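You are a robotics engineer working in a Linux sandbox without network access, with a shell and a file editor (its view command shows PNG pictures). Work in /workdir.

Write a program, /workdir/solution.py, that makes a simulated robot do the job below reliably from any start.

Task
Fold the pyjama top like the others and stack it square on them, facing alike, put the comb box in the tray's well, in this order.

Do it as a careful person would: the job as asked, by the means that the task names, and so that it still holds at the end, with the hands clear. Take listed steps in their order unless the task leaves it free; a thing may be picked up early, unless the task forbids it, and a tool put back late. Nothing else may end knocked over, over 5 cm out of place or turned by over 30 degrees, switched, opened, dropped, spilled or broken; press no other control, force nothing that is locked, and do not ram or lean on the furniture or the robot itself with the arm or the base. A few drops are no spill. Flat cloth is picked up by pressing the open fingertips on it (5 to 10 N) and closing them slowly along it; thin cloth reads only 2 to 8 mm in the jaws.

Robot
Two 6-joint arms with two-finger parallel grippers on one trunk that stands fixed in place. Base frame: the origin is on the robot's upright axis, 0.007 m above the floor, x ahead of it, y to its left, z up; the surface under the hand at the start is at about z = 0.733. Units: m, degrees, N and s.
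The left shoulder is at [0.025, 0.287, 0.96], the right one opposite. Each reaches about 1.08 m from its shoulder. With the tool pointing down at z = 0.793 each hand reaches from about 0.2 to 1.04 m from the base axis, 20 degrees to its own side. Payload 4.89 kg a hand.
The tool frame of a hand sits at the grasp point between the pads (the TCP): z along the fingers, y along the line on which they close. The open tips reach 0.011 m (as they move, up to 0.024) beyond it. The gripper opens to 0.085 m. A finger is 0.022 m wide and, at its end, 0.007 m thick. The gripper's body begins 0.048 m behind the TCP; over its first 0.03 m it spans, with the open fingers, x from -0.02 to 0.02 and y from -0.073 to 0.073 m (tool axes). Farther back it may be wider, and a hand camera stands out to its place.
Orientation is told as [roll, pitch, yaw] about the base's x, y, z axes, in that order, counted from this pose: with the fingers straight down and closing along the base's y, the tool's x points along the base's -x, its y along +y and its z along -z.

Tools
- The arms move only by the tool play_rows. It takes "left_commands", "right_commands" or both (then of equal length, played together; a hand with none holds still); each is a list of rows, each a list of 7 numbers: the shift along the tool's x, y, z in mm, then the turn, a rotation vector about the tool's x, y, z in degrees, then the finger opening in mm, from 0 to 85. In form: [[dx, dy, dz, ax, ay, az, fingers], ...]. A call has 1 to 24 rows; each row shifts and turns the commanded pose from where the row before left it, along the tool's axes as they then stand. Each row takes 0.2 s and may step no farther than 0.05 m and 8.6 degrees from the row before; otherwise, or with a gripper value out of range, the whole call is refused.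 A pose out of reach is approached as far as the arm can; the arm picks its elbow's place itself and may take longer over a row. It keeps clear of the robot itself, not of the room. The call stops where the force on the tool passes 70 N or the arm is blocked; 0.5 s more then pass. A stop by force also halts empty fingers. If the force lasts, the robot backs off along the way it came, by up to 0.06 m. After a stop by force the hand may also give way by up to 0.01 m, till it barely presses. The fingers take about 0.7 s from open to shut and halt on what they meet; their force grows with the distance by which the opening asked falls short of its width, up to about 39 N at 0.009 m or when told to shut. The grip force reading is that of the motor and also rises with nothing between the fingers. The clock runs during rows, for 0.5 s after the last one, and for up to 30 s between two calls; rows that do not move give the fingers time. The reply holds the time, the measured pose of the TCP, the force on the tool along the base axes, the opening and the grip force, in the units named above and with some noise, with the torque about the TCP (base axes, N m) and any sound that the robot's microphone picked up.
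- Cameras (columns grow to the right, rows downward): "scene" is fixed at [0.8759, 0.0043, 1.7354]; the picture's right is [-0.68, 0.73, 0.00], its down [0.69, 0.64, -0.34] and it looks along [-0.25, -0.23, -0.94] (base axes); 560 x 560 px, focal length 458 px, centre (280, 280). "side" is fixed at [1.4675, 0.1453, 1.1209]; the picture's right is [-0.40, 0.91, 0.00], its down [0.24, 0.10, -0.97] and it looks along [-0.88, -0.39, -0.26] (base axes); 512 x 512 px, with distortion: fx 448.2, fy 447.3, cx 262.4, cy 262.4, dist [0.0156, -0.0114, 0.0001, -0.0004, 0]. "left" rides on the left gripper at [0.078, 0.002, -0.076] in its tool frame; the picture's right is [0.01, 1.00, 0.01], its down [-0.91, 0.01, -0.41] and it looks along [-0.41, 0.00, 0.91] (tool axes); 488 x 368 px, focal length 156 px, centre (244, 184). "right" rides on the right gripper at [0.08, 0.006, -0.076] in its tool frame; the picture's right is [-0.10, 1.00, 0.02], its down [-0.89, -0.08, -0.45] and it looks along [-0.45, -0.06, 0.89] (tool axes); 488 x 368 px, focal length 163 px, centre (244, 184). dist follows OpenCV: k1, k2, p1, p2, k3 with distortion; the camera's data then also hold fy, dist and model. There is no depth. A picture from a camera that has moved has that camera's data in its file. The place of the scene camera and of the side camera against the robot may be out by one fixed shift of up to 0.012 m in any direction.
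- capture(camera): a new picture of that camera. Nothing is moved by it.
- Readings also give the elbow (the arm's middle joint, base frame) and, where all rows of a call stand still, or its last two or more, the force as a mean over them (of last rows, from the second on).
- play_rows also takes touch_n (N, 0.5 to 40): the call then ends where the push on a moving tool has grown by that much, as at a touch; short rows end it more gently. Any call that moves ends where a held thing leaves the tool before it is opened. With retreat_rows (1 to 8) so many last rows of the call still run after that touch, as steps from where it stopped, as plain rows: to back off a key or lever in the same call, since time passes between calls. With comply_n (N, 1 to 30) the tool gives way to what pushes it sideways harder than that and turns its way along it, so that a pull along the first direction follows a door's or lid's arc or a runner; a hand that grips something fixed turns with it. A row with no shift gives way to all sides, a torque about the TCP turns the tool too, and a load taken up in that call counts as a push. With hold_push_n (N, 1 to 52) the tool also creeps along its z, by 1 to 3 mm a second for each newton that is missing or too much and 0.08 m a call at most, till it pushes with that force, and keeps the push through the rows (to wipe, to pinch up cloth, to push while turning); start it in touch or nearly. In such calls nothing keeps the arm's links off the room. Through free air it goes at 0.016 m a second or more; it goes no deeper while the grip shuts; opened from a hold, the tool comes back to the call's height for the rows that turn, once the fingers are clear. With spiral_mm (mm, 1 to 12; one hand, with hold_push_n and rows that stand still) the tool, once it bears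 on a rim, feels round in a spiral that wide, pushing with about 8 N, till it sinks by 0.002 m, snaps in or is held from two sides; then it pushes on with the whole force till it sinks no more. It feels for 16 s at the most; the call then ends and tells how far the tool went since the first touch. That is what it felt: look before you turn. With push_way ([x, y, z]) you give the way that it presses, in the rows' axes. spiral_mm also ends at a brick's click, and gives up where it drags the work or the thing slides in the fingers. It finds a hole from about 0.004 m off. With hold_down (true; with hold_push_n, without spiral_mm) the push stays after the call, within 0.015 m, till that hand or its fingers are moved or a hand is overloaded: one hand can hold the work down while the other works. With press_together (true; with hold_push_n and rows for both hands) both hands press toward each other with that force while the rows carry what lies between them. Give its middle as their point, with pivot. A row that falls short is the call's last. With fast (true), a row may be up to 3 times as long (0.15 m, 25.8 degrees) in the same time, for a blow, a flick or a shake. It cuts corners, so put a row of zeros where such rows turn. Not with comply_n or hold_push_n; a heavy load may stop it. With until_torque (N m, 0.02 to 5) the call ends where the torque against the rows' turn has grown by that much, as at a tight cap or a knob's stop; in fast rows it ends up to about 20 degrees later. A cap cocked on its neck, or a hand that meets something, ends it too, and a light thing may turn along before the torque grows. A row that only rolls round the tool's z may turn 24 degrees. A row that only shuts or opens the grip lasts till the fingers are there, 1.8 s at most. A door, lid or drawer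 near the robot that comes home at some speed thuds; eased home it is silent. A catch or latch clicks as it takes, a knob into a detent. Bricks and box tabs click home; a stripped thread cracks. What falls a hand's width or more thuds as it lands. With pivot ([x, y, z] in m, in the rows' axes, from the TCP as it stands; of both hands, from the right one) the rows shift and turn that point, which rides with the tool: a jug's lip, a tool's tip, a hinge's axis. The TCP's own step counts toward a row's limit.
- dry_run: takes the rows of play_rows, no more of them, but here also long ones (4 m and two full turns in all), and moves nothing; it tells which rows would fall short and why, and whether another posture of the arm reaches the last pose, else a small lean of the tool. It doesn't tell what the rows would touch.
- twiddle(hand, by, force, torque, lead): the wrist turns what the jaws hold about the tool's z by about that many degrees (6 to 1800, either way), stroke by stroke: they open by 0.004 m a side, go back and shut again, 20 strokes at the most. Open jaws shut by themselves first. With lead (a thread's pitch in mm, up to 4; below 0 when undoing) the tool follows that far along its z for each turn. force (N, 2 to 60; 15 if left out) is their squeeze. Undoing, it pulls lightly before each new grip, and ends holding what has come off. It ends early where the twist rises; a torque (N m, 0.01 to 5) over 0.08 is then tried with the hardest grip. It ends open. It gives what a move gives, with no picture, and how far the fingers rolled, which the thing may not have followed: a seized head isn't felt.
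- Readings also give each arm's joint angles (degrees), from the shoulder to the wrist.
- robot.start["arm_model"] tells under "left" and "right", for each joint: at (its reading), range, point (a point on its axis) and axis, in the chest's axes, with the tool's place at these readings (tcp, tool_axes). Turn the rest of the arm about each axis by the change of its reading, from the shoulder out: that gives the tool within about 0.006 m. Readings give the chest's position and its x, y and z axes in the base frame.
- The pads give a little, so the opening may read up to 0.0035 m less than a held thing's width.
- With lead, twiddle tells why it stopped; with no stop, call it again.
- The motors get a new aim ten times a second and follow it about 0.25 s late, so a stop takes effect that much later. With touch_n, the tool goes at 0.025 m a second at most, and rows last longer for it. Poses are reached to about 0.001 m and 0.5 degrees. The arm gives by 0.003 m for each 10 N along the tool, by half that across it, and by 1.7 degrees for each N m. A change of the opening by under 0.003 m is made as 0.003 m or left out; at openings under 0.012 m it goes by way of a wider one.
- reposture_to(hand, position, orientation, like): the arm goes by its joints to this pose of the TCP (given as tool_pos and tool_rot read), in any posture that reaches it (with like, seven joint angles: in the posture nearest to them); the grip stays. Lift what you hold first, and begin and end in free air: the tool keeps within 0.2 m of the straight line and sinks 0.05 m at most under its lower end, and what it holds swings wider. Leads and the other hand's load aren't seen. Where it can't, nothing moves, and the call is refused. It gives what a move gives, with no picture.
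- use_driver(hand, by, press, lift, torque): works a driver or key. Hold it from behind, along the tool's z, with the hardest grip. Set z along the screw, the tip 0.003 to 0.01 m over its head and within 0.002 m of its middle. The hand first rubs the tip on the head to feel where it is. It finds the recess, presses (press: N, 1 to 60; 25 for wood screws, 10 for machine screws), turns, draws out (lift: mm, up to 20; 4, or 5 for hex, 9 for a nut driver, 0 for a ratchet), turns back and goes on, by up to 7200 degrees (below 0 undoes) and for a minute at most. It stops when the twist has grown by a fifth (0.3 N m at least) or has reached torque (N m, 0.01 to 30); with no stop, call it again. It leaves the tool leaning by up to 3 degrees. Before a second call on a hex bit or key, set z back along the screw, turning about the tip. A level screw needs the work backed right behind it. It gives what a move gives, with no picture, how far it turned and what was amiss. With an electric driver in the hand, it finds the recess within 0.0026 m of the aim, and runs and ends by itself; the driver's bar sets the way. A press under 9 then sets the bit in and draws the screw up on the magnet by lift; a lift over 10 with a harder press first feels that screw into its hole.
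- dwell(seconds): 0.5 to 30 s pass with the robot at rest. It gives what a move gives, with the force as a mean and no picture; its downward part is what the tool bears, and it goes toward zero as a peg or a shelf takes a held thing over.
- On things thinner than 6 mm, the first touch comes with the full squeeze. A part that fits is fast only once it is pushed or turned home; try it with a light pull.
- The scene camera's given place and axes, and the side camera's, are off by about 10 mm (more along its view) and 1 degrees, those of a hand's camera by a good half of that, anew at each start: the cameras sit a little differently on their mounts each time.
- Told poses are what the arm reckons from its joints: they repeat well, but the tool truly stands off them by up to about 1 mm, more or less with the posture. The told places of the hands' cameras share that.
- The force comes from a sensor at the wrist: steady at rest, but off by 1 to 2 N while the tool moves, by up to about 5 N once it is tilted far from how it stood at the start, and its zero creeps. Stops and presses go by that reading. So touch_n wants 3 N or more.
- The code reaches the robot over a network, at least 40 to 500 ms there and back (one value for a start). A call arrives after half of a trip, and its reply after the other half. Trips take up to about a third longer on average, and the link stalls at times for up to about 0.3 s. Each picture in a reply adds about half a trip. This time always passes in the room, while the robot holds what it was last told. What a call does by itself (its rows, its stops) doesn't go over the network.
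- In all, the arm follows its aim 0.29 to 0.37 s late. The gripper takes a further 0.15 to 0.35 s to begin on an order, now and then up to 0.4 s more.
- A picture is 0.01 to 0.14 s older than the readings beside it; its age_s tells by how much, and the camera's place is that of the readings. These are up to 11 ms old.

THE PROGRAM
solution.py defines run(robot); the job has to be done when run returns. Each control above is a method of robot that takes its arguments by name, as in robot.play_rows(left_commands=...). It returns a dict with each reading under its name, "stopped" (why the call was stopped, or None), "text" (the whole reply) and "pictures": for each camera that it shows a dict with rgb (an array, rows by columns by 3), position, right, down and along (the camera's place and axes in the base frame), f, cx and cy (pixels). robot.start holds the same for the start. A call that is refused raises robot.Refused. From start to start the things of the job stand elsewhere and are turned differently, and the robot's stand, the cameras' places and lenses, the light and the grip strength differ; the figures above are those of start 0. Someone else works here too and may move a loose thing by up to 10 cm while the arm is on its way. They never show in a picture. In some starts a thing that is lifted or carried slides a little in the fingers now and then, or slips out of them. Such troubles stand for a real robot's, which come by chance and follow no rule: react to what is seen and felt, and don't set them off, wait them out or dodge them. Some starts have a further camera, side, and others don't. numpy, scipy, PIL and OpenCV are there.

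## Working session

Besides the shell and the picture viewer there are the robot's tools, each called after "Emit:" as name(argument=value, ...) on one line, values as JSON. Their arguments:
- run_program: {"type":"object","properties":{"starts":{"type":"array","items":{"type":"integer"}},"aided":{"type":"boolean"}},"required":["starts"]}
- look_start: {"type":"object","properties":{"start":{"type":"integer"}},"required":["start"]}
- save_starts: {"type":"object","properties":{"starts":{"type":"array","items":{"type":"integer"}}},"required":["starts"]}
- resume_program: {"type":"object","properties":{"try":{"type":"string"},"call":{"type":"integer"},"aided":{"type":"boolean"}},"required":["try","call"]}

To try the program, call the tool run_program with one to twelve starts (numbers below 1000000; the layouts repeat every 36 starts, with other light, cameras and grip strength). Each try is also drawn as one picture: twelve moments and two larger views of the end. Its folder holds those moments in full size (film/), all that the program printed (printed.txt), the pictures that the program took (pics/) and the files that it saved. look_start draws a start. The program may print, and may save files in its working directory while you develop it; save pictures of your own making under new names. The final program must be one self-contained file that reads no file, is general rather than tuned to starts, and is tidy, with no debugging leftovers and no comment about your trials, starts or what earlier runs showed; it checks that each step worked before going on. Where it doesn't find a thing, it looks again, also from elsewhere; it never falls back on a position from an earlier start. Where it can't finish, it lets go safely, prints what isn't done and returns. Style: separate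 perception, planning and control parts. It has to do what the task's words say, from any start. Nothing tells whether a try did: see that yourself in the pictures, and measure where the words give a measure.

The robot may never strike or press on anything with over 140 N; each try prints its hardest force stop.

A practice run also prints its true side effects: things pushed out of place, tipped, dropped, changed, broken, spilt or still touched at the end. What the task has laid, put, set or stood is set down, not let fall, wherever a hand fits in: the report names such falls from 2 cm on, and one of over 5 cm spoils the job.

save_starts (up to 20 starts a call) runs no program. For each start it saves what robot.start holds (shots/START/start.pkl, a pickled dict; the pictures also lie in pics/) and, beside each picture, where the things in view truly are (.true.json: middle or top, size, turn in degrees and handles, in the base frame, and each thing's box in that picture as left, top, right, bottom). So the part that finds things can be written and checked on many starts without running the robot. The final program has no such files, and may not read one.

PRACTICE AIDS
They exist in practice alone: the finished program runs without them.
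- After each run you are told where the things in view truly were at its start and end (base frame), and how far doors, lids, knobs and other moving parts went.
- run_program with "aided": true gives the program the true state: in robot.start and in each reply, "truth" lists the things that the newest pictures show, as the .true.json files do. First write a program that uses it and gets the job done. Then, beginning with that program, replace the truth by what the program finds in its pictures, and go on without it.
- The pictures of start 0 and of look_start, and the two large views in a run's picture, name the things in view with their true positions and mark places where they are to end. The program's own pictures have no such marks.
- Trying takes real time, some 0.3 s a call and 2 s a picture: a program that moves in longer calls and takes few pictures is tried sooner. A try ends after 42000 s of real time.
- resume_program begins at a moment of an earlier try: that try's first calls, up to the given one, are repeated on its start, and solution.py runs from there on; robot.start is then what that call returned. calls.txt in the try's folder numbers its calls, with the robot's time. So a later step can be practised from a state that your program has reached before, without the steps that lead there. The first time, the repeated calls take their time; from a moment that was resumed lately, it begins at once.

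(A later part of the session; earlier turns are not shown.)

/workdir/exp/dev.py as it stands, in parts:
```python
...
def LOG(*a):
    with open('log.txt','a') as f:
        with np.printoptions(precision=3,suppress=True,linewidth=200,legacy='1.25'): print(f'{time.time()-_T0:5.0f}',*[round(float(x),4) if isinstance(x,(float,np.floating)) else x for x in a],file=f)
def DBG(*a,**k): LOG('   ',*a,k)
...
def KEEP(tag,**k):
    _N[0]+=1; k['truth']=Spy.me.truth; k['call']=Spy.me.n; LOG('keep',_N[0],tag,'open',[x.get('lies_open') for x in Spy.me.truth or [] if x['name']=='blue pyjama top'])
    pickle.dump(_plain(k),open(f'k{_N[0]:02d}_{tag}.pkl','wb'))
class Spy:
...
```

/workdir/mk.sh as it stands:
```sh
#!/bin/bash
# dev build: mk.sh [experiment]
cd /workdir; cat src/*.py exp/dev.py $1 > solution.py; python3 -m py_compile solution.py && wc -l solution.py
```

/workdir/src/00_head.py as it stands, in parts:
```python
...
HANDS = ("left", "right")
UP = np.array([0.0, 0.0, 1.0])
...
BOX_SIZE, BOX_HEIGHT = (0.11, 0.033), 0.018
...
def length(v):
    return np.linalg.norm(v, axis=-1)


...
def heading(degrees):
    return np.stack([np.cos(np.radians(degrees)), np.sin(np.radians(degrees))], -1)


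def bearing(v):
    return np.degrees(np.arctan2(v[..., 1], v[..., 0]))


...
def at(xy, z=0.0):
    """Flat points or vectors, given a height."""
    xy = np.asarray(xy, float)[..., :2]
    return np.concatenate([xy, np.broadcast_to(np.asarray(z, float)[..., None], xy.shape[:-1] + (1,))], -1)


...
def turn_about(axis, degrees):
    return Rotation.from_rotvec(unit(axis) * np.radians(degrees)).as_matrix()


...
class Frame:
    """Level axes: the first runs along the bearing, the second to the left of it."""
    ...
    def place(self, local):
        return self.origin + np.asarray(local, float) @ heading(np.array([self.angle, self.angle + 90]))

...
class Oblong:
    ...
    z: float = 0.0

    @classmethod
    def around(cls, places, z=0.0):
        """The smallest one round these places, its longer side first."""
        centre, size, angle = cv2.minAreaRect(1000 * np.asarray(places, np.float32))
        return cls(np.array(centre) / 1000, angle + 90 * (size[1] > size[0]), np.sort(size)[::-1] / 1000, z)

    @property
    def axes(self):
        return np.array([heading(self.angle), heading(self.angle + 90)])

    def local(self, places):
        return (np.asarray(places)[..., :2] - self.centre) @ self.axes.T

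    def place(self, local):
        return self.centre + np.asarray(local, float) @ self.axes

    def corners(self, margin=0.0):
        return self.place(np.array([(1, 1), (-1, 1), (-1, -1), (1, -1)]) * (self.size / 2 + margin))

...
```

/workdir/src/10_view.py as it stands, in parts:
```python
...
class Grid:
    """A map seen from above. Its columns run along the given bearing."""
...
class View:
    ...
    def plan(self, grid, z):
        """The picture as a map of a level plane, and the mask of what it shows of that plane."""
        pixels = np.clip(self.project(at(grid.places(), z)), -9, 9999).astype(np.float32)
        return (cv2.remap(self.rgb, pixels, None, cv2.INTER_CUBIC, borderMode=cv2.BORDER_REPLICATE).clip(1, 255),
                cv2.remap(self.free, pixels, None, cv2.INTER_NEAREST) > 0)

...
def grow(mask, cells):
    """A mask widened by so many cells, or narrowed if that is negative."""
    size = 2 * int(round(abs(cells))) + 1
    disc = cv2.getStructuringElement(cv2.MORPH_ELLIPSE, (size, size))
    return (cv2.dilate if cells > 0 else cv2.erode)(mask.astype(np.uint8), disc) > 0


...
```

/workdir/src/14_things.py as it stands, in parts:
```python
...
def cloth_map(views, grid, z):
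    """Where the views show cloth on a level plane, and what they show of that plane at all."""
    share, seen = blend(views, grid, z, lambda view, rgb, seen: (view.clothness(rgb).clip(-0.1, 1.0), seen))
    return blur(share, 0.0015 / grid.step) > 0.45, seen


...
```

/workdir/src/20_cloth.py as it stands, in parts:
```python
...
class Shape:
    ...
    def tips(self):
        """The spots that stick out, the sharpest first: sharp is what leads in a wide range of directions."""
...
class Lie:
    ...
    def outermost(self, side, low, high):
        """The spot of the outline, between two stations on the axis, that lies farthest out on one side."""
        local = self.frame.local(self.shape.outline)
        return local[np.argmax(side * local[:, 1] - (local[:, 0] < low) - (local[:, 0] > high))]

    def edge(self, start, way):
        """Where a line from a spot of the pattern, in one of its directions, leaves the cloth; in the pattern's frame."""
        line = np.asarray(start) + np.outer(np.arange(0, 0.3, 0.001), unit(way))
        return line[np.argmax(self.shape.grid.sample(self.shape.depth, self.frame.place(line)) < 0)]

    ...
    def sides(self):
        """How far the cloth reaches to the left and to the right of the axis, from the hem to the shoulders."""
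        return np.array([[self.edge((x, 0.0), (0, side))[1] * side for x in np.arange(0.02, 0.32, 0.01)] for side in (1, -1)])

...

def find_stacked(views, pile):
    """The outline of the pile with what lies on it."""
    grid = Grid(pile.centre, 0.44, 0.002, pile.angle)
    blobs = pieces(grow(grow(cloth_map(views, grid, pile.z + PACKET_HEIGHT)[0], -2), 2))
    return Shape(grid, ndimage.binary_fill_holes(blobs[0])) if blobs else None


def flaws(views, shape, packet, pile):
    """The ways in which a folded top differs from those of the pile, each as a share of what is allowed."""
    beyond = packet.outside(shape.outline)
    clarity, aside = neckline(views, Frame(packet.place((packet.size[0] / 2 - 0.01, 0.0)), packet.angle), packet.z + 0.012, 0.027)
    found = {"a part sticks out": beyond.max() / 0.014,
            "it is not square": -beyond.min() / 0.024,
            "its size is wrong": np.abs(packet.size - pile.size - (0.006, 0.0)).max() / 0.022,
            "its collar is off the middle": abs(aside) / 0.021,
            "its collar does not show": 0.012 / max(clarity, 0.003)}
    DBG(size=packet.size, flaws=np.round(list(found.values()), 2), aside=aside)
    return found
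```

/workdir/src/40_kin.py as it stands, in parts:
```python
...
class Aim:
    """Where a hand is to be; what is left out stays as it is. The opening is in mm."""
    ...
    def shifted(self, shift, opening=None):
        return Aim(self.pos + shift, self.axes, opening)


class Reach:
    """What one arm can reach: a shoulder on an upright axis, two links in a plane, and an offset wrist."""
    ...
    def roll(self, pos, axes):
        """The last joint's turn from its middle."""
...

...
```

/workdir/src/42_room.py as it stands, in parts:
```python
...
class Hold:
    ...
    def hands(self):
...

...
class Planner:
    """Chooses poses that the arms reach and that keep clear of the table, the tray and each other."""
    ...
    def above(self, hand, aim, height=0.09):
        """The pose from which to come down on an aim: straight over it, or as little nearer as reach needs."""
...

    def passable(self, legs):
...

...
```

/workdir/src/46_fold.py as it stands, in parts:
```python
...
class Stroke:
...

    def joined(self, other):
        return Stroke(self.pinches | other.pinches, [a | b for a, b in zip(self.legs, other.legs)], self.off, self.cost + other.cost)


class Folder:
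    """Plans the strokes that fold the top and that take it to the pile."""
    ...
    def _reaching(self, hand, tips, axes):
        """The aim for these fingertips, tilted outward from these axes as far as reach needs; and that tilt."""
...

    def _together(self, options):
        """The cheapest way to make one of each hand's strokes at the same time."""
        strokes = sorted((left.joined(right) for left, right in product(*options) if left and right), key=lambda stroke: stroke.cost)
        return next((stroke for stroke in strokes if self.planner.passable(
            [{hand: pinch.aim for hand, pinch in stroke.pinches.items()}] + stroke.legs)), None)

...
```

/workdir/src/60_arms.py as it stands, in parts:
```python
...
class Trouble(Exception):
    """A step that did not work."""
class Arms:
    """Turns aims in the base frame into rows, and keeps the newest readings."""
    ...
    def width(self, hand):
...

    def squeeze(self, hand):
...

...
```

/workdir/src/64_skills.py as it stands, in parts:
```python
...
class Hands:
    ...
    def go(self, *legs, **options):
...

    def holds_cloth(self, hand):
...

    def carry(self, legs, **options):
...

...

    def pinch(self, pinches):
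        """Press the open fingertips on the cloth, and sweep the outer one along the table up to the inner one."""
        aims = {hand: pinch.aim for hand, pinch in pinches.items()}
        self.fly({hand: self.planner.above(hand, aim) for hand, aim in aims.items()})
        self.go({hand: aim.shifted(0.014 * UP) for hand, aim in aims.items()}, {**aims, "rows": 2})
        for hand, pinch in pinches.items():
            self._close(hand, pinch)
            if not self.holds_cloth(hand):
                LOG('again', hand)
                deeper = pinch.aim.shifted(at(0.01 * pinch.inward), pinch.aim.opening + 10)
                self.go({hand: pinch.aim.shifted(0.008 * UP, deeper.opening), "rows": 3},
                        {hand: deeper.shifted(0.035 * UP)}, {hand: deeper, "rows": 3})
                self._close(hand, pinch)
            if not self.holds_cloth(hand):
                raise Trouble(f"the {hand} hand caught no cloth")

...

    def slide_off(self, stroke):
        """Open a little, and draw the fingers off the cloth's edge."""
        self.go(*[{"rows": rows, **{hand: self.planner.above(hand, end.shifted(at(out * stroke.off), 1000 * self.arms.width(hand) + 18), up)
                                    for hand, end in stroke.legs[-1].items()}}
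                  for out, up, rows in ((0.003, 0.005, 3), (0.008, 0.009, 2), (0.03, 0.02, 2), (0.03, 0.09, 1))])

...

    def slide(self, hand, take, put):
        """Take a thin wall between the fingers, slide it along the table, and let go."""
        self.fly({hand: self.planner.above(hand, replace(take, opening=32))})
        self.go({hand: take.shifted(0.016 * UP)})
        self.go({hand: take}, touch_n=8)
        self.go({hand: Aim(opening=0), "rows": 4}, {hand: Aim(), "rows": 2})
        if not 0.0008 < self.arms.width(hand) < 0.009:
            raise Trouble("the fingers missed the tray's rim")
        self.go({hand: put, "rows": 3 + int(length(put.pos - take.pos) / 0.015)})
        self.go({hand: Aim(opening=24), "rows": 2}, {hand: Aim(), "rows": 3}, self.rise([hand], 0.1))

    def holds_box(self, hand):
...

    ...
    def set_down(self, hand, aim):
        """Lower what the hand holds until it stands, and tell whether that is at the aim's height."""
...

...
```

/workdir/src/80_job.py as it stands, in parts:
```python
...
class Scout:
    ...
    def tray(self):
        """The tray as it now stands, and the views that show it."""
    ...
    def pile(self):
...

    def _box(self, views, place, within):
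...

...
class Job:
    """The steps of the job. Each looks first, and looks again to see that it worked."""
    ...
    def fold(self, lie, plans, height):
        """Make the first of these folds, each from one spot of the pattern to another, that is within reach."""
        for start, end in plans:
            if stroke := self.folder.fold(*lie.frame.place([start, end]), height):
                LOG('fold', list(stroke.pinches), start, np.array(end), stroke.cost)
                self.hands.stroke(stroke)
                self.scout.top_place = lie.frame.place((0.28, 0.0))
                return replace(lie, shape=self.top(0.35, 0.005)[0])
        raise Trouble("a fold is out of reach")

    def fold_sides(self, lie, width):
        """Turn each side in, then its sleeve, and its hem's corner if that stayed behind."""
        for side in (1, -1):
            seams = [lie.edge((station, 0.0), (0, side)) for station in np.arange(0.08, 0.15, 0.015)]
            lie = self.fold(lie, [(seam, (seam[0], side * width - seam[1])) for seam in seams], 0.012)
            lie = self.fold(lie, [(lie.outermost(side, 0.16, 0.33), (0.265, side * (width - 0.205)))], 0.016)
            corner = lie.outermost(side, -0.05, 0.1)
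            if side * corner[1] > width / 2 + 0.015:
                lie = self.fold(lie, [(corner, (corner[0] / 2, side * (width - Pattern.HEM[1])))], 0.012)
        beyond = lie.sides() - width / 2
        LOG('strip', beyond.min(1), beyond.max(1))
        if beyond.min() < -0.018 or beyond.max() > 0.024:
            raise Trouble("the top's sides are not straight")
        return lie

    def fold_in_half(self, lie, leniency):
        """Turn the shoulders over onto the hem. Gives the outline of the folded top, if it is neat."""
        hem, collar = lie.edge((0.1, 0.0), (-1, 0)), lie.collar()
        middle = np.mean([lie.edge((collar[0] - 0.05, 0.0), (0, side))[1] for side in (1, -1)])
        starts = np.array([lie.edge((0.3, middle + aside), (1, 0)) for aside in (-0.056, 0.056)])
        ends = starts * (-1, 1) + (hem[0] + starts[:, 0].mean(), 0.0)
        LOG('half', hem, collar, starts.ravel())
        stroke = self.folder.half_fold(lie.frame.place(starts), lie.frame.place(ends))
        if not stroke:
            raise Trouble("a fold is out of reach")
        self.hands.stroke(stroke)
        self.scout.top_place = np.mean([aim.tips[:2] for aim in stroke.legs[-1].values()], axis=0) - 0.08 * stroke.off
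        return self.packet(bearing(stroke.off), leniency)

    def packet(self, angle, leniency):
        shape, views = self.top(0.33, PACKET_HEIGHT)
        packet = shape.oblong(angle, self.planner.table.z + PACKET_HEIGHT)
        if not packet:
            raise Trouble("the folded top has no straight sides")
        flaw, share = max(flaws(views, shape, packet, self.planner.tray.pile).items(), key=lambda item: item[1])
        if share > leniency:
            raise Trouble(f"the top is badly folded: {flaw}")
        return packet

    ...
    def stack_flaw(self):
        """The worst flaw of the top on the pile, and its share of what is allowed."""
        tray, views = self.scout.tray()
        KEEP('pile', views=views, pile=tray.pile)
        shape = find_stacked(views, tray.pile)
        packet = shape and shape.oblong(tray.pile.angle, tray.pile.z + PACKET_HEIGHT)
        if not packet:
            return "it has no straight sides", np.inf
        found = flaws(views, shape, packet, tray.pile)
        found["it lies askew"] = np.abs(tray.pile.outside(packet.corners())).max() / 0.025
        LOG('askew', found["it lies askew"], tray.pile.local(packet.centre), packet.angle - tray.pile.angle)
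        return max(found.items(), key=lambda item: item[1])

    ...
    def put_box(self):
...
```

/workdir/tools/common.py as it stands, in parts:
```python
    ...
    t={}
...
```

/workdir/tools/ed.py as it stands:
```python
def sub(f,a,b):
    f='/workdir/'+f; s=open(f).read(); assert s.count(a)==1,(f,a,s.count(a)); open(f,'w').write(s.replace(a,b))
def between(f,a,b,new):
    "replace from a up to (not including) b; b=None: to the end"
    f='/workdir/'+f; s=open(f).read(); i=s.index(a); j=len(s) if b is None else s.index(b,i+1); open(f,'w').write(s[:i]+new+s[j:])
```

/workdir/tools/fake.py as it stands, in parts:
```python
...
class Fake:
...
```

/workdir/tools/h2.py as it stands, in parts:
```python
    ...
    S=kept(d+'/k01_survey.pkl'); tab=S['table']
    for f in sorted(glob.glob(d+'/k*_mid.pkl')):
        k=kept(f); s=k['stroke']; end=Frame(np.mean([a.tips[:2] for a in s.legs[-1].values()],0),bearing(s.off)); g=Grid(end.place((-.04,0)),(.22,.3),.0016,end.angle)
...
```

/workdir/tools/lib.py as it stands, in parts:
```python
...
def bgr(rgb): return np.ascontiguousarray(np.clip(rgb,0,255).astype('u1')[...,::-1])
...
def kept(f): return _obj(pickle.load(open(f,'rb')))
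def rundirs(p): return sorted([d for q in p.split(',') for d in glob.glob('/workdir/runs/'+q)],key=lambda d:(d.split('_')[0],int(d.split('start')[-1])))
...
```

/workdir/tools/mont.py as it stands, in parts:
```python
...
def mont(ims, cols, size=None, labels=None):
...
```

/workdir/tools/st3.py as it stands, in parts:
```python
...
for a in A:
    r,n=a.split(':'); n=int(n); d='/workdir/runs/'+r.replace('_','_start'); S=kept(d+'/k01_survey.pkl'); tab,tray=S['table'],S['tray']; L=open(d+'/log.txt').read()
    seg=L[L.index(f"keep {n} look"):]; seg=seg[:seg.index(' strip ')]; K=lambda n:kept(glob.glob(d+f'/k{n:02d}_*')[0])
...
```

View /workdir/view/a.png

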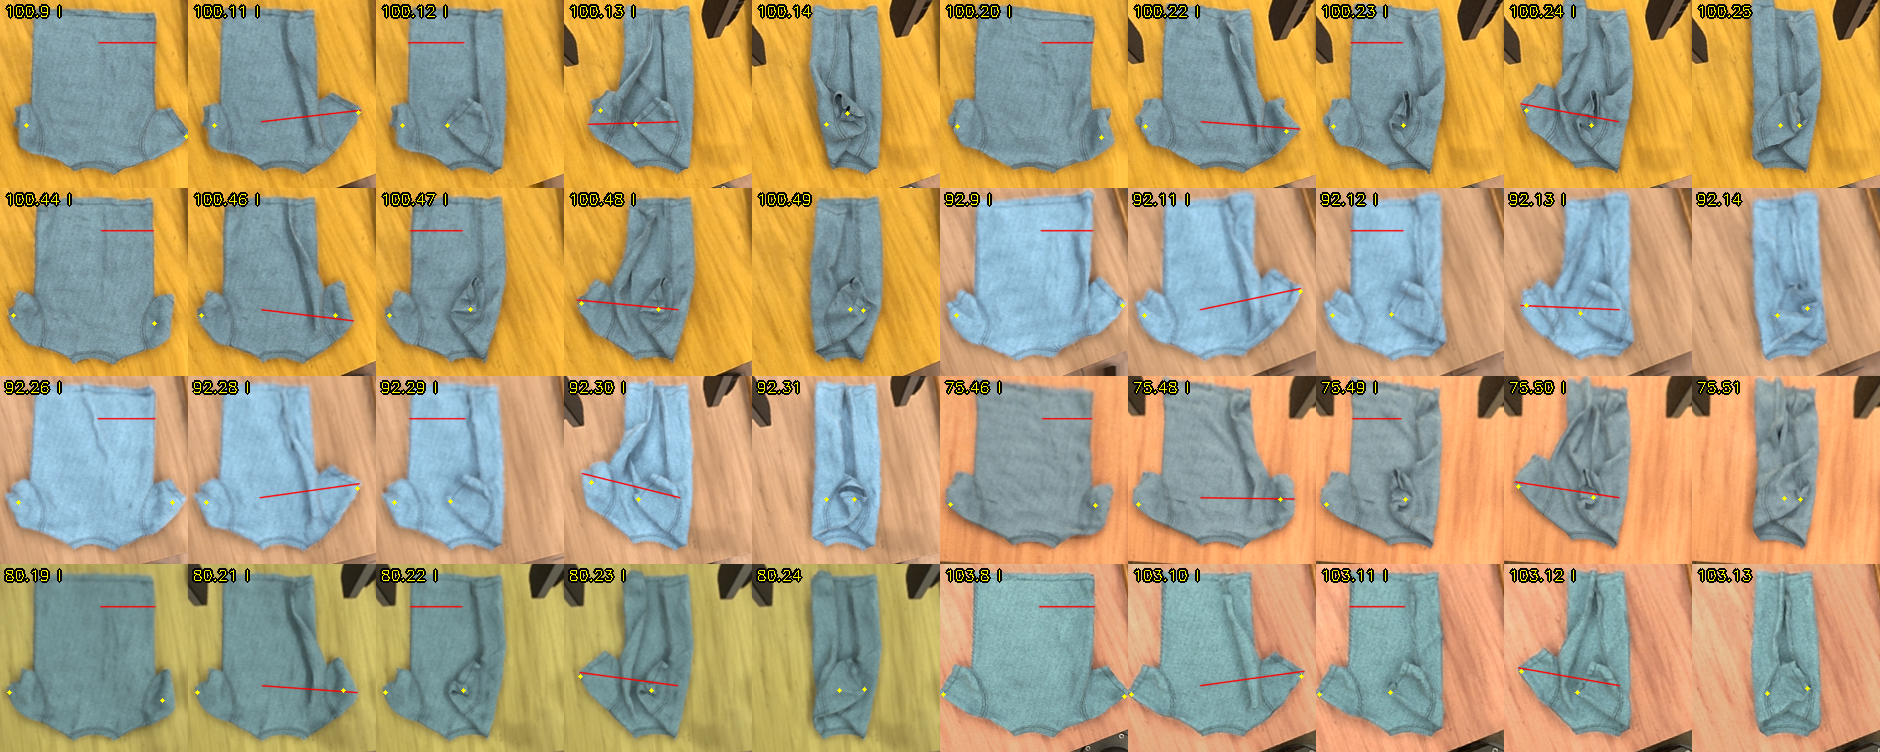

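```bash
cd /workdir/tools && python3 - <<'E'
from ed import *
sub('src/20_cloth.py','def find_stacked(','''def strip_middle(views, frame, width, z):
    """How far to the left of a frame a strip of this width lies, going by the side edge that each hand's camera sees."""
    grid = Grid(frame.origin, (0.04, 0.3), 0.001, frame.angle)
    middles = []
    for view, side in zip(views, (1, -1)):
        cloth, seen = (mask[::side] for mask in cloth_map([view], grid, z))
        edges = np.nonzero(cloth[:-1] & ~cloth[1:] & grow(seen, -4)[1:])[0] * grid.step - 0.149
        edges = edges[np.abs(edges - width / 2) < 0.05]
        if len(edges) > 20:
            middles.append(side * (np.median(edges) - width / 2))
    DBG(middles=np.round(middles, 3))
    return np.mean(middles) if middles else 0.0


def find_stacked(''')
sub('src/20_cloth.py','def flaws(views, shape, packet, pile):\n    """The ways in which a folded top differs from those of the pile,','def flaws(views, shape, packet, size):\n    """The ways in which a folded top differs from a neat one of this size,')
sub('src/20_cloth.py','np.abs(packet.size - pile.size - (0.006, 0.0)).max() / 0.022','np.abs(packet.size - size).max() / 0.02')
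sub('src/80_job.py','flaws(views, shape, packet, self.planner.tray.pile)','flaws(views, shape, packet, self.planner.tray.pile.size - 0.005)')
sub('src/80_job.py','flaws(views, shape, packet, tray.pile)','flaws(views, shape, packet, tray.pile.size + 0.003)')
sub('src/46_fold.py','''    def _together(''','''    def steered(self, stroke, aside):
        """The rest of a half fold, swung round the fold so that it ends this much farther to the left, if the arms allow."""
        pivot, turn = stroke.end.place((-0.16, 0.0)), np.degrees(aside / 0.16)
        swung = lambda aim: (at(Frame(pivot, turn).place(aim.tips[:2] - pivot), aim.tips[2]), turn_about(UP, turn) @ aim.axes)
        legs = [{hand: self._reaching(hand, *swung(aim))[0] for hand, aim in leg.items()} for leg in stroke.legs]
        rolls = [self.planner.reach[hand].roll(aim.pos, aim.axes) for leg in legs for hand, aim in leg.items()]
        DBG(aside=aside, ok=self.planner.passable(legs), roll=np.abs(rolls).max())
        if self.planner.passable(legs) and np.abs(rolls).max() < Reach.ROLL_LIMIT:
            return replace(stroke, legs=legs, off=heading(bearing(stroke.off) + turn / 2))
        return self.steered(stroke, 0.7 * aside) if abs(aside) > 0.003 else stroke

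    def _together(''')
sub('src/46_fold.py','''    def joined(''','''    @property
    def end(self):
        return Frame(np.mean([aim.tips[:2] for aim in self.legs[-1].values()], axis=0), bearing(self.off))

    def joined(''')
between('src/64_skills.py','    def slide_off(','    def slide(','''    def finish(self, stroke):
        """Carry pinched cloth to the stroke's end, open a little, and draw the fingers off its edge."""
        self.carry(stroke.legs[:-1] + [{**stroke.legs[-1], "rows": 2}])
        openings = {hand: 1000 * self.arms.width(hand) + 18 for hand in stroke.pinches}
        self.go(*[{"rows": rows, **{hand: self.planner.above(hand, end.shifted(at(out * stroke.off), openings[hand]), up)
                                    for hand, end in stroke.legs[-1].items()}}
                  for out, up, rows in ((0.003, 0.005, 3), (0.008, 0.009, 2), (0.03, 0.02, 2), (0.03, 0.09, 1))])

    def stroke(self, stroke):
        self.pinch(stroke.pinches)
        self.finish(stroke)

''')
sub('src/64_skills.py','''    def pinch(self, pinches):
        """Press the open fingertips on the cloth, and sweep the outer one along the table up to the inner one."""''','''    def pinch(self, pinches, enough=0.0):
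        """Press the open fingertips on the cloth, and sweep the outer one along the table up to the inner one.

        A hand that catches less than enough tries once more, farther in.
        """''')
sub('src/64_skills.py','''            if not self.holds_cloth(hand):
                LOG''','''            if not self.holds_cloth(hand) or self.arms.width(hand) < enough:
                LOG''')
between('src/80_job.py','''        self.hands.stroke(stroke)
        self.scout.top_place = np.mean''','        return self.packet(','''        self.hands.pinch(stroke.pinches, enough=0.0022)
        self.hands.carry(stroke.legs[:5])
        views = [self.scout.eyes.view(hand) for hand in HANDS]
        KEEP('mid', views=views, stroke=stroke)
        drift = strip_middle(views, Frame(stroke.end.place((-0.03, 0.0)), stroke.end.angle),
                             lie.sides()[:, 1:6].sum(0).mean(), self.planner.table.z + 0.005)
        stroke = self.folder.steered(replace(stroke, legs=stroke.legs[5:]), drift - 0.005)
        self.hands.finish(stroke)
        self.scout.top_place = stroke.end.place((-0.08, 0.0))
''')
sub('src/80_job.py','''            lie = self.fold(lie, [(lie.outermost(side, 0.16, 0.33), (0.265, side * (width - 0.205)))], 0.016)
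''','''            cuff, shoulder = lie.outermost(side, 0.16, 0.33), np.array([0.366, side * width / 2])
            lie = self.fold(lie, [(cuff, shoulder + min(length(cuff - shoulder), 0.163) * heading(-128 * side))], 0.016)
''')
E
grep -h -B3 -A4 "TEXT" ../runs/024_*/log.txt | cut -c1-250; grep -h -B3 -A7 "TROUBLE stopped in row 5" ../runs/024_start73/log.txt | sed 's/l:.* r:/r:/' | cut -c1-220
python3 - <<'E'
from fake import *
for d in rundirs('019_*'):
    S=kept(d+'/k01_survey.pkl'); tab=S['table']; F=Folder(Planner(Arms(Fake()).reach,tab,S['tray']))
    for f in sorted(glob.glob(d+'/k*_mid.pkl')):
        k=kept(f); s=k['stroke']; m=strip_middle(k['views'],Frame(s.end.place((-.03,0)),s.end.angle),.16,tab.z+.005); F.steered(replace(s,legs=s.legs[5:]),m-.005)
E
```

```text
 5381       #312 t=636.2 stop=None  l:[0.9084, 0.2292, 0.7601][0.1, 0.1, -143.8] F[1.1, -2.6, 7.0] w0.0015 g64.9 r:[0.6394, 0.2248, 0.761][0.7, -0.2, -24.5] F[-0.2, -1.6, 6.3] w0.002 g62.0
 5390       #313 t=637.4 stop=None  l:[0.9074, 0.2302, 0.826][-0.1, 0.0, -143.8] F[0.3, -0.6, -1.0] w0.0015 g64.8 r:[0.6395, 0.2251, 0.8275][0.2, -0.3, -24.5] F[0.0, -0.3, 0.0] w0.002 g62.0
 5412       #314 t=640.1 stop=None OUT OF REACH l:[0.8325, 0.4745, 1.1784][12.3, 45.0, -149.0] F[-1.2, -0.3, 2.7] w0.0015 g64.6 r:[0.6151, 0.3518, 1.1513][20.9, -38.5, 15.1] F[0.7, -0.6, 1.0] w0.002 g62.2
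 5412       TEXT ['right hand out of reach, approached as far as the arm can: row 7 (row 7: the arm would meet the other arm; short by 0.028 m and 4.0 degrees)']
 5412 TROUBLE a pose was out of reach
 5437       #315 t=643.5 stop=None  l:[0.8942, 0.3854, 0.7977][1.6, 4.2, -154.1] F[-0.1, 0.0, 0.4] w0.0015 g64.4 r:[0.6734, 0.272, 0.7978][2.5, -8.0, 22.3] F[-0.3, -0.1, 0.6] w0.002 g61.4
 5453       #316 t=645.7 stop=None  l:[0.8949, 0.3858, 0.9188][1.6, 4.3, -154.0] F[0.0, -0.4, -0.5] w0.0265 g0.1 r:[0.6733, 0.2721, 0.919][2.6, -8.0, 22.3] F[0.0, -0.1, 0.9] w0.0255 g0.2
 5457       #317 t=648.5 stop=None  l:[0.7965, 0.3865, 1.1057][0.0, 5.3, 7.8] F[0.2, -0.7, -0.5] w0.0853 g0.1 r:[0.5788, -0.4999, 1.0163][-0.1, -10.0, -23.6] F[-0.9, -0.4, 0.3] w0.0255 g0.0
 4972       #306 t=612.9 stop=None  r:[0.8339, -0.5769, 0.7773][-0.1, -0.1, -104.8] F[0.3, 0.1, -0.1] w0.0525 g0.0
 4974       #307 t=614.3 stop=None  r:[0.8362, -0.5766, 0.7583][-0.2, -0.1, -104.8] F[-0.1, 0.3, 0.0] w0.0525 g0.1
 4976       #308 t=616.7 stop=stopped in row 5 (right hand): the held thing left the tool; the commanded pose is now the measured one  r:[0.8363, -0.5766, 0.7587][-0.2, -0.1, -104.3] F[0.1, 0.0, 0.3] w0.032 g0.2
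 4976 TROUBLE stopped in row 5 (right hand): the held thing left the tool; the commanded pose is now the measured one
 4978       #309 t=618.8 stop=None  r:[0.8365, -0.5767, 0.8783][-0.1, -0.1, -104.3] F[0.1, 0.0, -0.4] w0.0563 g0.0
 4980       #310 t=621.5 stop=None  r:[0.8689, -0.3255, 1.0331][-0.2, 5.2, -2.7] F[0.0, 0.1, 0.3] w0.0851 g0.3
 4981     {'follow': 0.04718298465013504, 'shift': array([0., 0.]), 'turn': 0.0}
 4981 keep 45 tray open [0.27]
 4983       #312 t=624.5 stop=None  r:[0.8827, -0.5944, 0.9][0.2, 4.8, -21.3] F[0.0, 0.3, -0.3] w0.0851 g0.1
 4984 keep 46 box open [0.27]
 4984 box Oblong(centre=array([ 0.838, -0.576]), angle=76.18025364475164, size=array([0.114, 0.026]), z=0.7494080085349089) 0.23
{'middles': array([0.   , 0.004])}
{'aside': np.float64(-0.0029999999999999983), 'ok': True, 'roll': np.float64(95.4857256559454)}
{'middles': array([-0.009])}
{'aside': np.float64(-0.013999999999999995), 'ok': True, 'roll': np.float64(72.41391164425323)}
{'middles': array([0.02 , 0.018])}
{'aside': np.float64(0.014000000000000002), 'ok': True, 'roll': np.float64(78.84802298994227)}
{'middles': array([-0.011])}
{'aside': np.float64(-0.015999999999999997), 'ok': True, 'roll': np.float64(77.05666500631061)}
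{'middles': array([-0.024, -0.034])}
{'aside': np.float64(-0.033999999999999996), 'ok': True, 'roll': np.float64(110.31042089058701)}
{'middles': array([-0.042, -0.031])}
{'aside': np.float64(-0.0415), 'ok': True, 'roll': np.float64(125.06434081204705)}
{'middles': array([0.   , 0.006])}
{'aside': np.float64(-0.0019999999999999974), 'ok': True, 'roll': np.float64(105.79498743818057)}
{'middles': array([0.016, 0.03 ])}
{'aside': np.float64(0.01799999999999999), 'ok': True, 'roll': np.float64(86.69640027612664)}
{'middles': array([-0.028, -0.024])}
{'aside': np.float64(-0.030999999999999996), 'ok': True, 'roll': np.float64(126.6340987118239)}
```

```bash
cd /workdir/tools && python3 - <<'E'
from lib import *
ims=[];lab=[]
for f in sorted(glob.glob(f'/workdir/runs/024_start73/k*_box.pkl'))[1:]+sorted(glob.glob(f'/workdir/runs/024_start77/k*_box.pkl'))[1:]:
    k=kept(f); v=k['views'][0]; t=[x for x in k['truth'] if x['name']=='comb box'][0]; print(t)
    g=Grid(t['centre'],.16,.0008,t['yaw']); ims.append(bgr(v.plan(g,t['foot_top_z'][1])[0])); lab.append(f[-11:-4])
cv2.imwrite('../view/a.png',mont(ims,8,None,lab))
E
sed -n 306,309p ../runs/024_start73/calls.txt | cut -c1-400; for n in 73 74 75 77 80 83 85 92 94 99 100 103; do echo -n "$n: "; grep -o "r:.* w0.00[23][0-9]* g[0-9.]*" ../runs/024_start$n/log.txt | head -2 | grep -o "w0.*" | tr '\n' ' '; echo; done
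```

```text
{'name': 'comb box', 'centre': [0.834, -0.574, 0.74], 'size': [0.115, 0.034, 0.017], 'yaw': -104.0, 'tilt': 0, 'foot_top_z': [0.731, 0.748]}
{'name': 'comb box', 'centre': [0.837, -0.575, 0.74], 'size': [0.115, 0.034, 0.017], 'yaw': -103.0, 'tilt': 0, 'foot_top_z': [0.731, 0.748]}
{'name': 'comb box', 'centre': [0.699, -0.316, 0.745], 'size': [0.115, 0.034, 0.017], 'yaw': -91.0, 'tilt': 0, 'foot_top_z': [0.736, 0.754]}
{'name': 'comb box', 'centre': [0.729, -0.665, 0.751], 'size': [0.114, 0.033, 0.019], 'yaw': -112.0, 'tilt': 0, 'foot_top_z': [0.742, 0.761]}
{'name': 'comb box', 'centre': [0.667, -0.66, 0.751], 'size': [0.114, 0.033, 0.019], 'yaw': -112.0, 'tilt': 0, 'foot_top_z': [0.742, 0.761]}
{'name': 'comb box', 'centre': [0.667, -0.66, 0.751], 'size': [0.114, 0.033, 0.019], 'yaw': -112.0, 'tilt': 0, 'foot_top_z': [0.742, 0.761]}
{'name': 'comb box', 'centre': [0.649, -0.371, 0.756], 'size': [0.114, 0.033, 0.019], 'yaw': 78.0, 'tilt': 0, 'foot_top_z': [0.747, 0.766]}
306 612.9 s play_rows
307 614.3 s play_rows
308 616.7 s play_rows
309 618.8 s play_rows
73: w0.0032 g12.2 w0.0032 g12.8 
74: w0.0029 g35.2 w0.0029 g35.1 
75: w0.002 g27.9 w0.002 g27.7 
77: w0.0027 g35.7 w0.0027 g35.8 
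80: w0.0021 g53.3 w0.0021 g54.0 
83: w0.0021 g41.8 w0.0021 g41.7 
85: w0.0035 g9.0 w0.0035 g8.6 
92: w0.0032 g32.1 w0.0032 g31.7 
94: w0.002 g51.1 w0.002 g50.8 
99: w0.0023 g42.1 w0.0023 g41.8 
100: w0.0025 g64.6 w0.0025 g64.8 
103: w0.002 g72.3 w0.002 g71.3 
```

View /workdir/view/a.png

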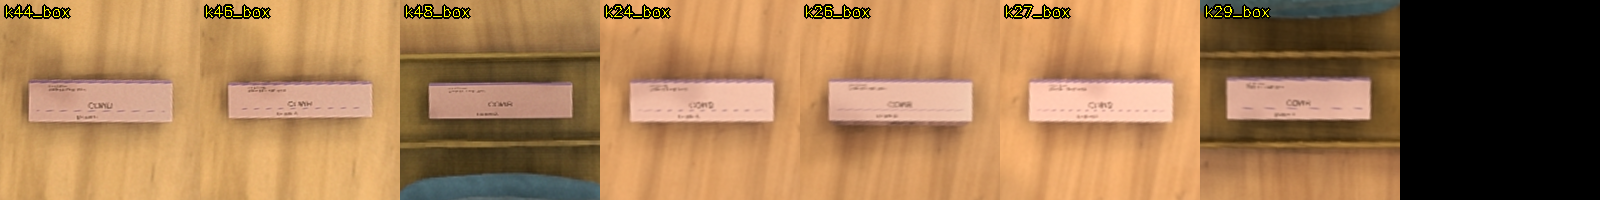

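```bash
cd /workdir/tools && python3 - <<'E'
from ed import *
between('src/64_skills.py','    def holds_box(','    def set_down(','''    def holds_box(self, hand, squeeze=1.5):
        return self.arms.width(hand) > self.arms.opening[hand] / 1000 and self.arms.squeeze(hand) > squeeze

    def grasp(self, hand, aim):
        """Come down round the box, and close a little further each time until the fingers just have it: it dents easily."""
        self.go({hand: aim.shifted(0.02 * UP, aim.opening)})
        self.go({hand: aim}, touch_n=8)
        for opening in 1000 * BOX_SIZE[1] + np.arange(3.5, -8, -0.8):
            self.go({hand: Aim(opening=opening + 4)}, {hand: Aim()}, {hand: Aim(opening=opening)}, {hand: Aim(), "rows": 3})
            if self.holds_box(hand, 3.0):
                return
        raise Trouble("the fingers missed the comb box")

''')
E
cat > ../exp/e18.py <<'E'

def run(robot):
    job=Job(Spy(robot)); job.put_box()
E
cd .. && ./mk.sh exp/e18.py
```

```text
2015 solution.py
```

Emit:
run_program(starts=[73,77,103,74,109,111])

```text
start 73: the program ran to its end; ended at 52 s after 37 calls; force stops 0; side effects: none; picture: runs/025_start73/film.png
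truly, at the start (base frame, m): blue pyjama top middle [0.809, -0.012, 0.765], its own corners (two of the hem, then the upper outer ends) [[0.91, 0.005, 0.734], [0.819, 0.022, 0.732], [0.753, 0.069, 0.735], [0.829, -0.111, 0.732]], the middle of its top edge [0.71, -0.038, 0.741], 23% lying open; comb box middle [0.834, -0.574, 0.74], turned -104.0 degrees; tray's well top [0.699, -0.316, 0.736], turned -92.0 degrees
truly, at the end (base frame, m): blue pyjama top middle [0.809, -0.012, 0.765], its own corners (two of the hem, then the upper outer ends) [[0.91, 0.005, 0.734], [0.819, 0.022, 0.732], [0.753, 0.069, 0.735], [0.829, -0.111, 0.732]], the middle of its top edge [0.71, -0.038, 0.741], 23% lying open; comb box middle [0.699, -0.316, 0.745], turned -92.0 degrees; tray's well top [0.699, -0.316, 0.736], turned -92.0 degrees; folded pyjama top middle [0.86, -0.32, 0.765]; bamboo tray middle [0.828, -0.321, 0.741], turned -92.0 degrees; folded pyjama top middle [0.863, -0.323, 0.746]

start 77: the program ran to its end; ended at 78 s after 49 calls; force stops 0; side effects: none; picture: runs/025_start77/film.png
truly, at the start (base frame, m): blue pyjama top middle [0.751, -0.108, 0.767], its own corners (two of the hem, then the upper outer ends) [[0.794, -0.021, 0.748], [0.708, -0.119, 0.757], [0.692, -0.069, 0.774], [0.765, -0.17, 0.743]], the middle of its top edge [0.636, -0.157, 0.752], 21% lying open; comb box middle [0.729, -0.665, 0.751], turned -112.0 degrees; tray's well top [0.647, -0.368, 0.747], turned -102.0 degrees; folded pyjama top middle [0.808, -0.402, 0.776]; bamboo tray middle [0.776, -0.397, 0.752], turned -102.0 degrees; folded pyjama top middle [0.811, -0.405, 0.756]
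truly, at the end (base frame, m): blue pyjama top middle [0.751, -0.108, 0.767], its own corners (two of the hem, then the upper outer ends) [[0.794, -0.021, 0.748], [0.708, -0.119, 0.757], [0.692, -0.069, 0.774], [0.765, -0.17, 0.743]], the middle of its top edge [0.636, -0.157, 0.752], 21% lying open; comb box middle [0.65, -0.371, 0.756], turned 77.0 degrees; tray's well top [0.649, -0.369, 0.747], turned -102.0 degrees; folded pyjama top middle [0.809, -0.402, 0.776]; bamboo tray middle [0.777, -0.397, 0.752], turned -102.0 degrees; folded pyjama top middle [0.812, -0.406, 0.756]
Trying again: stopped in row 1 (right hand): the force on the tool changed by as much as was asked; the commanded pose now lies on the row's line, as far along as the tool got.

start 103: the program ran to its end; ended at 68 s after 37 calls; force stops 0; side effects: none; picture: runs/025_start103/film.png
truly, at the start (base frame, m): blue pyjama top middle [0.749, 0.293, 0.77], its own corners (two of the hem, then the upper outer ends) [[0.836, 0.347, 0.739], [0.746, 0.329, 0.737], [0.666, 0.347, 0.74], [0.805, 0.209, 0.737]], the middle of its top edge [0.667, 0.232, 0.746], 23% lying open; comb box middle [0.963, -0.288, 0.744], turned -75.0 degrees; tray's well top [0.717, -0.004, 0.741], turned -87.0 degrees
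truly, at the end (base frame, m): blue pyjama top middle [0.749, 0.293, 0.77], its own corners (two of the hem, then the upper outer ends) [[0.836, 0.347, 0.739], [0.746, 0.329, 0.737], [0.666, 0.347, 0.74], [0.805, 0.209, 0.737]], the middle of its top edge [0.667, 0.232, 0.746], 23% lying open; comb box middle [0.717, -0.007, 0.749], turned 93.0 degrees; tray's well top [0.717, -0.004, 0.741], turned -87.0 degrees; folded pyjama top middle [0.887, 0.008, 0.77]; bamboo tray middle [0.854, 0.004, 0.746], turned -87.0 degrees; folded pyjama top middle [0.89, 0.006, 0.75]

start 74: the program ran to its end; ended at 65 s after 39 calls; force stops 0; side effects: none; picture: runs/025_start74/film.png
truly, at the start (base frame, m): blue pyjama top middle [0.793, 0.105, 0.762], its own corners (two of the hem, then the upper outer ends) [[0.705, 0.119, 0.732], [0.743, 0.079, 0.732], [0.854, 0.147, 0.732], [0.707, 0.177, 0.732]], the middle of its top edge [0.807, 0.185, 0.738], 23% lying open; comb box middle [0.867, -0.437, 0.74], turned -111.0 degrees; tray's well top [0.828, -0.105, 0.735], turned -132.0 degrees; folded pyjama top middle [0.951, -0.213, 0.764]; bamboo tray middle [0.926, -0.193, 0.74], turned -132.0 degrees; folded pyjama top middle [0.952, -0.217, 0.745]
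truly, at the end (base frame, m): blue pyjama top middle [0.793, 0.105, 0.762], its own corners (two of the hem, then the upper outer ends) [[0.705, 0.119, 0.732], [0.743, 0.079, 0.732], [0.854, 0.147, 0.732], [0.707, 0.177, 0.732]], the middle of its top edge [0.807, 0.185, 0.738], 23% lying open; comb box middle [0.831, -0.103, 0.745], turned -132.0 degrees; tray's well top [0.829, -0.105, 0.735], turned -132.0 degrees; folded pyjama top middle [0.951, -0.213, 0.764]; bamboo tray middle [0.926, -0.193, 0.74], turned -132.0 degrees; folded pyjama top middle [0.952, -0.217, 0.745]

start 109: the program ran to its end; ended at 53 s after 36 calls; force stops 0; side effects: none; picture: runs/025_start109/film.png
truly, at the start (base frame, m): blue pyjama top middle [0.809, -0.012, 0.765], its own corners (two of the hem, then the upper outer ends) [[0.91, 0.005, 0.734], [0.819, 0.022, 0.732], [0.753, 0.069, 0.735], [0.829, -0.111, 0.732]], the middle of its top edge [0.71, -0.038, 0.741], 23% lying open; comb box middle [0.834, -0.574, 0.74], turned -104.0 degrees; tray's well top [0.699, -0.316, 0.736], turned -92.0 degrees; bamboo tray middle [0.828, -0.321, 0.741], turned -92.0 degrees; folded pyjama top middle [0.86, -0.32, 0.765]
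truly, at the end (base frame, m): blue pyjama top middle [0.809, -0.012, 0.765], its own corners (two of the hem, then the upper outer ends) [[0.91, 0.005, 0.734], [0.819, 0.022, 0.732], [0.753, 0.069, 0.735], [0.829, -0.111, 0.732]], the middle of its top edge [0.71, -0.038, 0.741], 23% lying open; comb box middle [0.698, -0.316, 0.745], turned -92.0 degrees; tray's well top [0.699, -0.316, 0.736], turned -92.0 degrees; folded pyjama top middle [0.86, -0.32, 0.765]; bamboo tray middle [0.828, -0.321, 0.741], turned -92.0 degrees; folded pyjama top middle [0.863, -0.323, 0.746]

start 111: the program ran to its end; ended at 201 s after 102 calls; force stops 0; side effects: none; picture: runs/025_start111/film.png
truly, at the start (base frame, m): blue pyjama top middle [0.872, 0.066, 0.774], its own corners (two of the hem, then the upper outer ends) [[0.973, 0.078, 0.743], [0.884, 0.1, 0.741], [0.82, 0.151, 0.744], [0.886, -0.034, 0.741]], the middle of its top edge [0.772, 0.047, 0.75], 23% lying open; comb box middle [0.857, -0.499, 0.749], turned -85.0 degrees; tray's well top [0.767, -0.202, 0.745], turned -118.0 degrees
truly, at the end (base frame, m): blue pyjama top middle [0.872, 0.066, 0.774], its own corners (two of the hem, then the upper outer ends) [[0.973, 0.078, 0.743], [0.884, 0.1, 0.741], [0.82, 0.151, 0.744], [0.886, -0.034, 0.741]], the middle of its top edge [0.772, 0.047, 0.75], 23% lying open; comb box middle [0.766, -0.204, 0.754], turned 62.0 degrees; tray's well top [0.767, -0.202, 0.745], turned -118.0 degrees; folded pyjama top middle [0.917, -0.28, 0.774]; bamboo tray middle [0.886, -0.266, 0.75], turned -118.0 degrees; folded pyjama top middle [0.918, -0.284, 0.754]
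Trying again: stopped in row 6 (right hand): the held thing left the tool; the commanded pose is now the measured one.
Trying again: stopped in row 6 (right hand): the held thing left the tool; the commanded pose is now the measured one.
Trying again: stopped in row 6 (right hand): the held thing left the tool; the commanded pose is now the measured one.
```

```bash
cd /workdir && cat mk.sh && wc -l src/*.py exp/dev.py && ls runs/025_start111 && cat runs/025_start111/printed.txt | tail -40
```

```text
#!/bin/bash
# dev build: mk.sh [experiment]
cd /workdir; cat src/*.py exp/dev.py $1 > solution.py; python3 -m py_compile solution.py && wc -l solution.py
   119 src/00_head.py
   139 src/10_view.py
    94 src/12_calib.py
   152 src/14_things.py
   211 src/20_cloth.py
   105 src/40_kin.py
   264 src/42_room.py
   129 src/44_spread.py
   133 src/46_fold.py
   108 src/60_arms.py
    36 src/62_eyes.py
   180 src/64_skills.py
   289 src/80_job.py
    53 exp/dev.py
  2012 total
calls.txt
film
film.png
k01_survey.pkl
k02_tray.pkl
k03_box.pkl
k04_tray.pkl
k05_box.pkl
k06_tray.pkl
k07_box.pkl
k08_tray.pkl
k09_box.pkl
k10_tray.pkl
k11_box.pkl
log.txt
pics
printed.txt
solution.py
Trying again: stopped in row 6 (right hand): the held thing left the tool; the commanded pose is now the measured one.
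Trying again: stopped in row 6 (right hand): the held thing left the tool; the commanded pose is now the measured one.
Trying again: stopped in row 6 (right hand): the held thing left the tool; the commanded pose is now the measured one.
```

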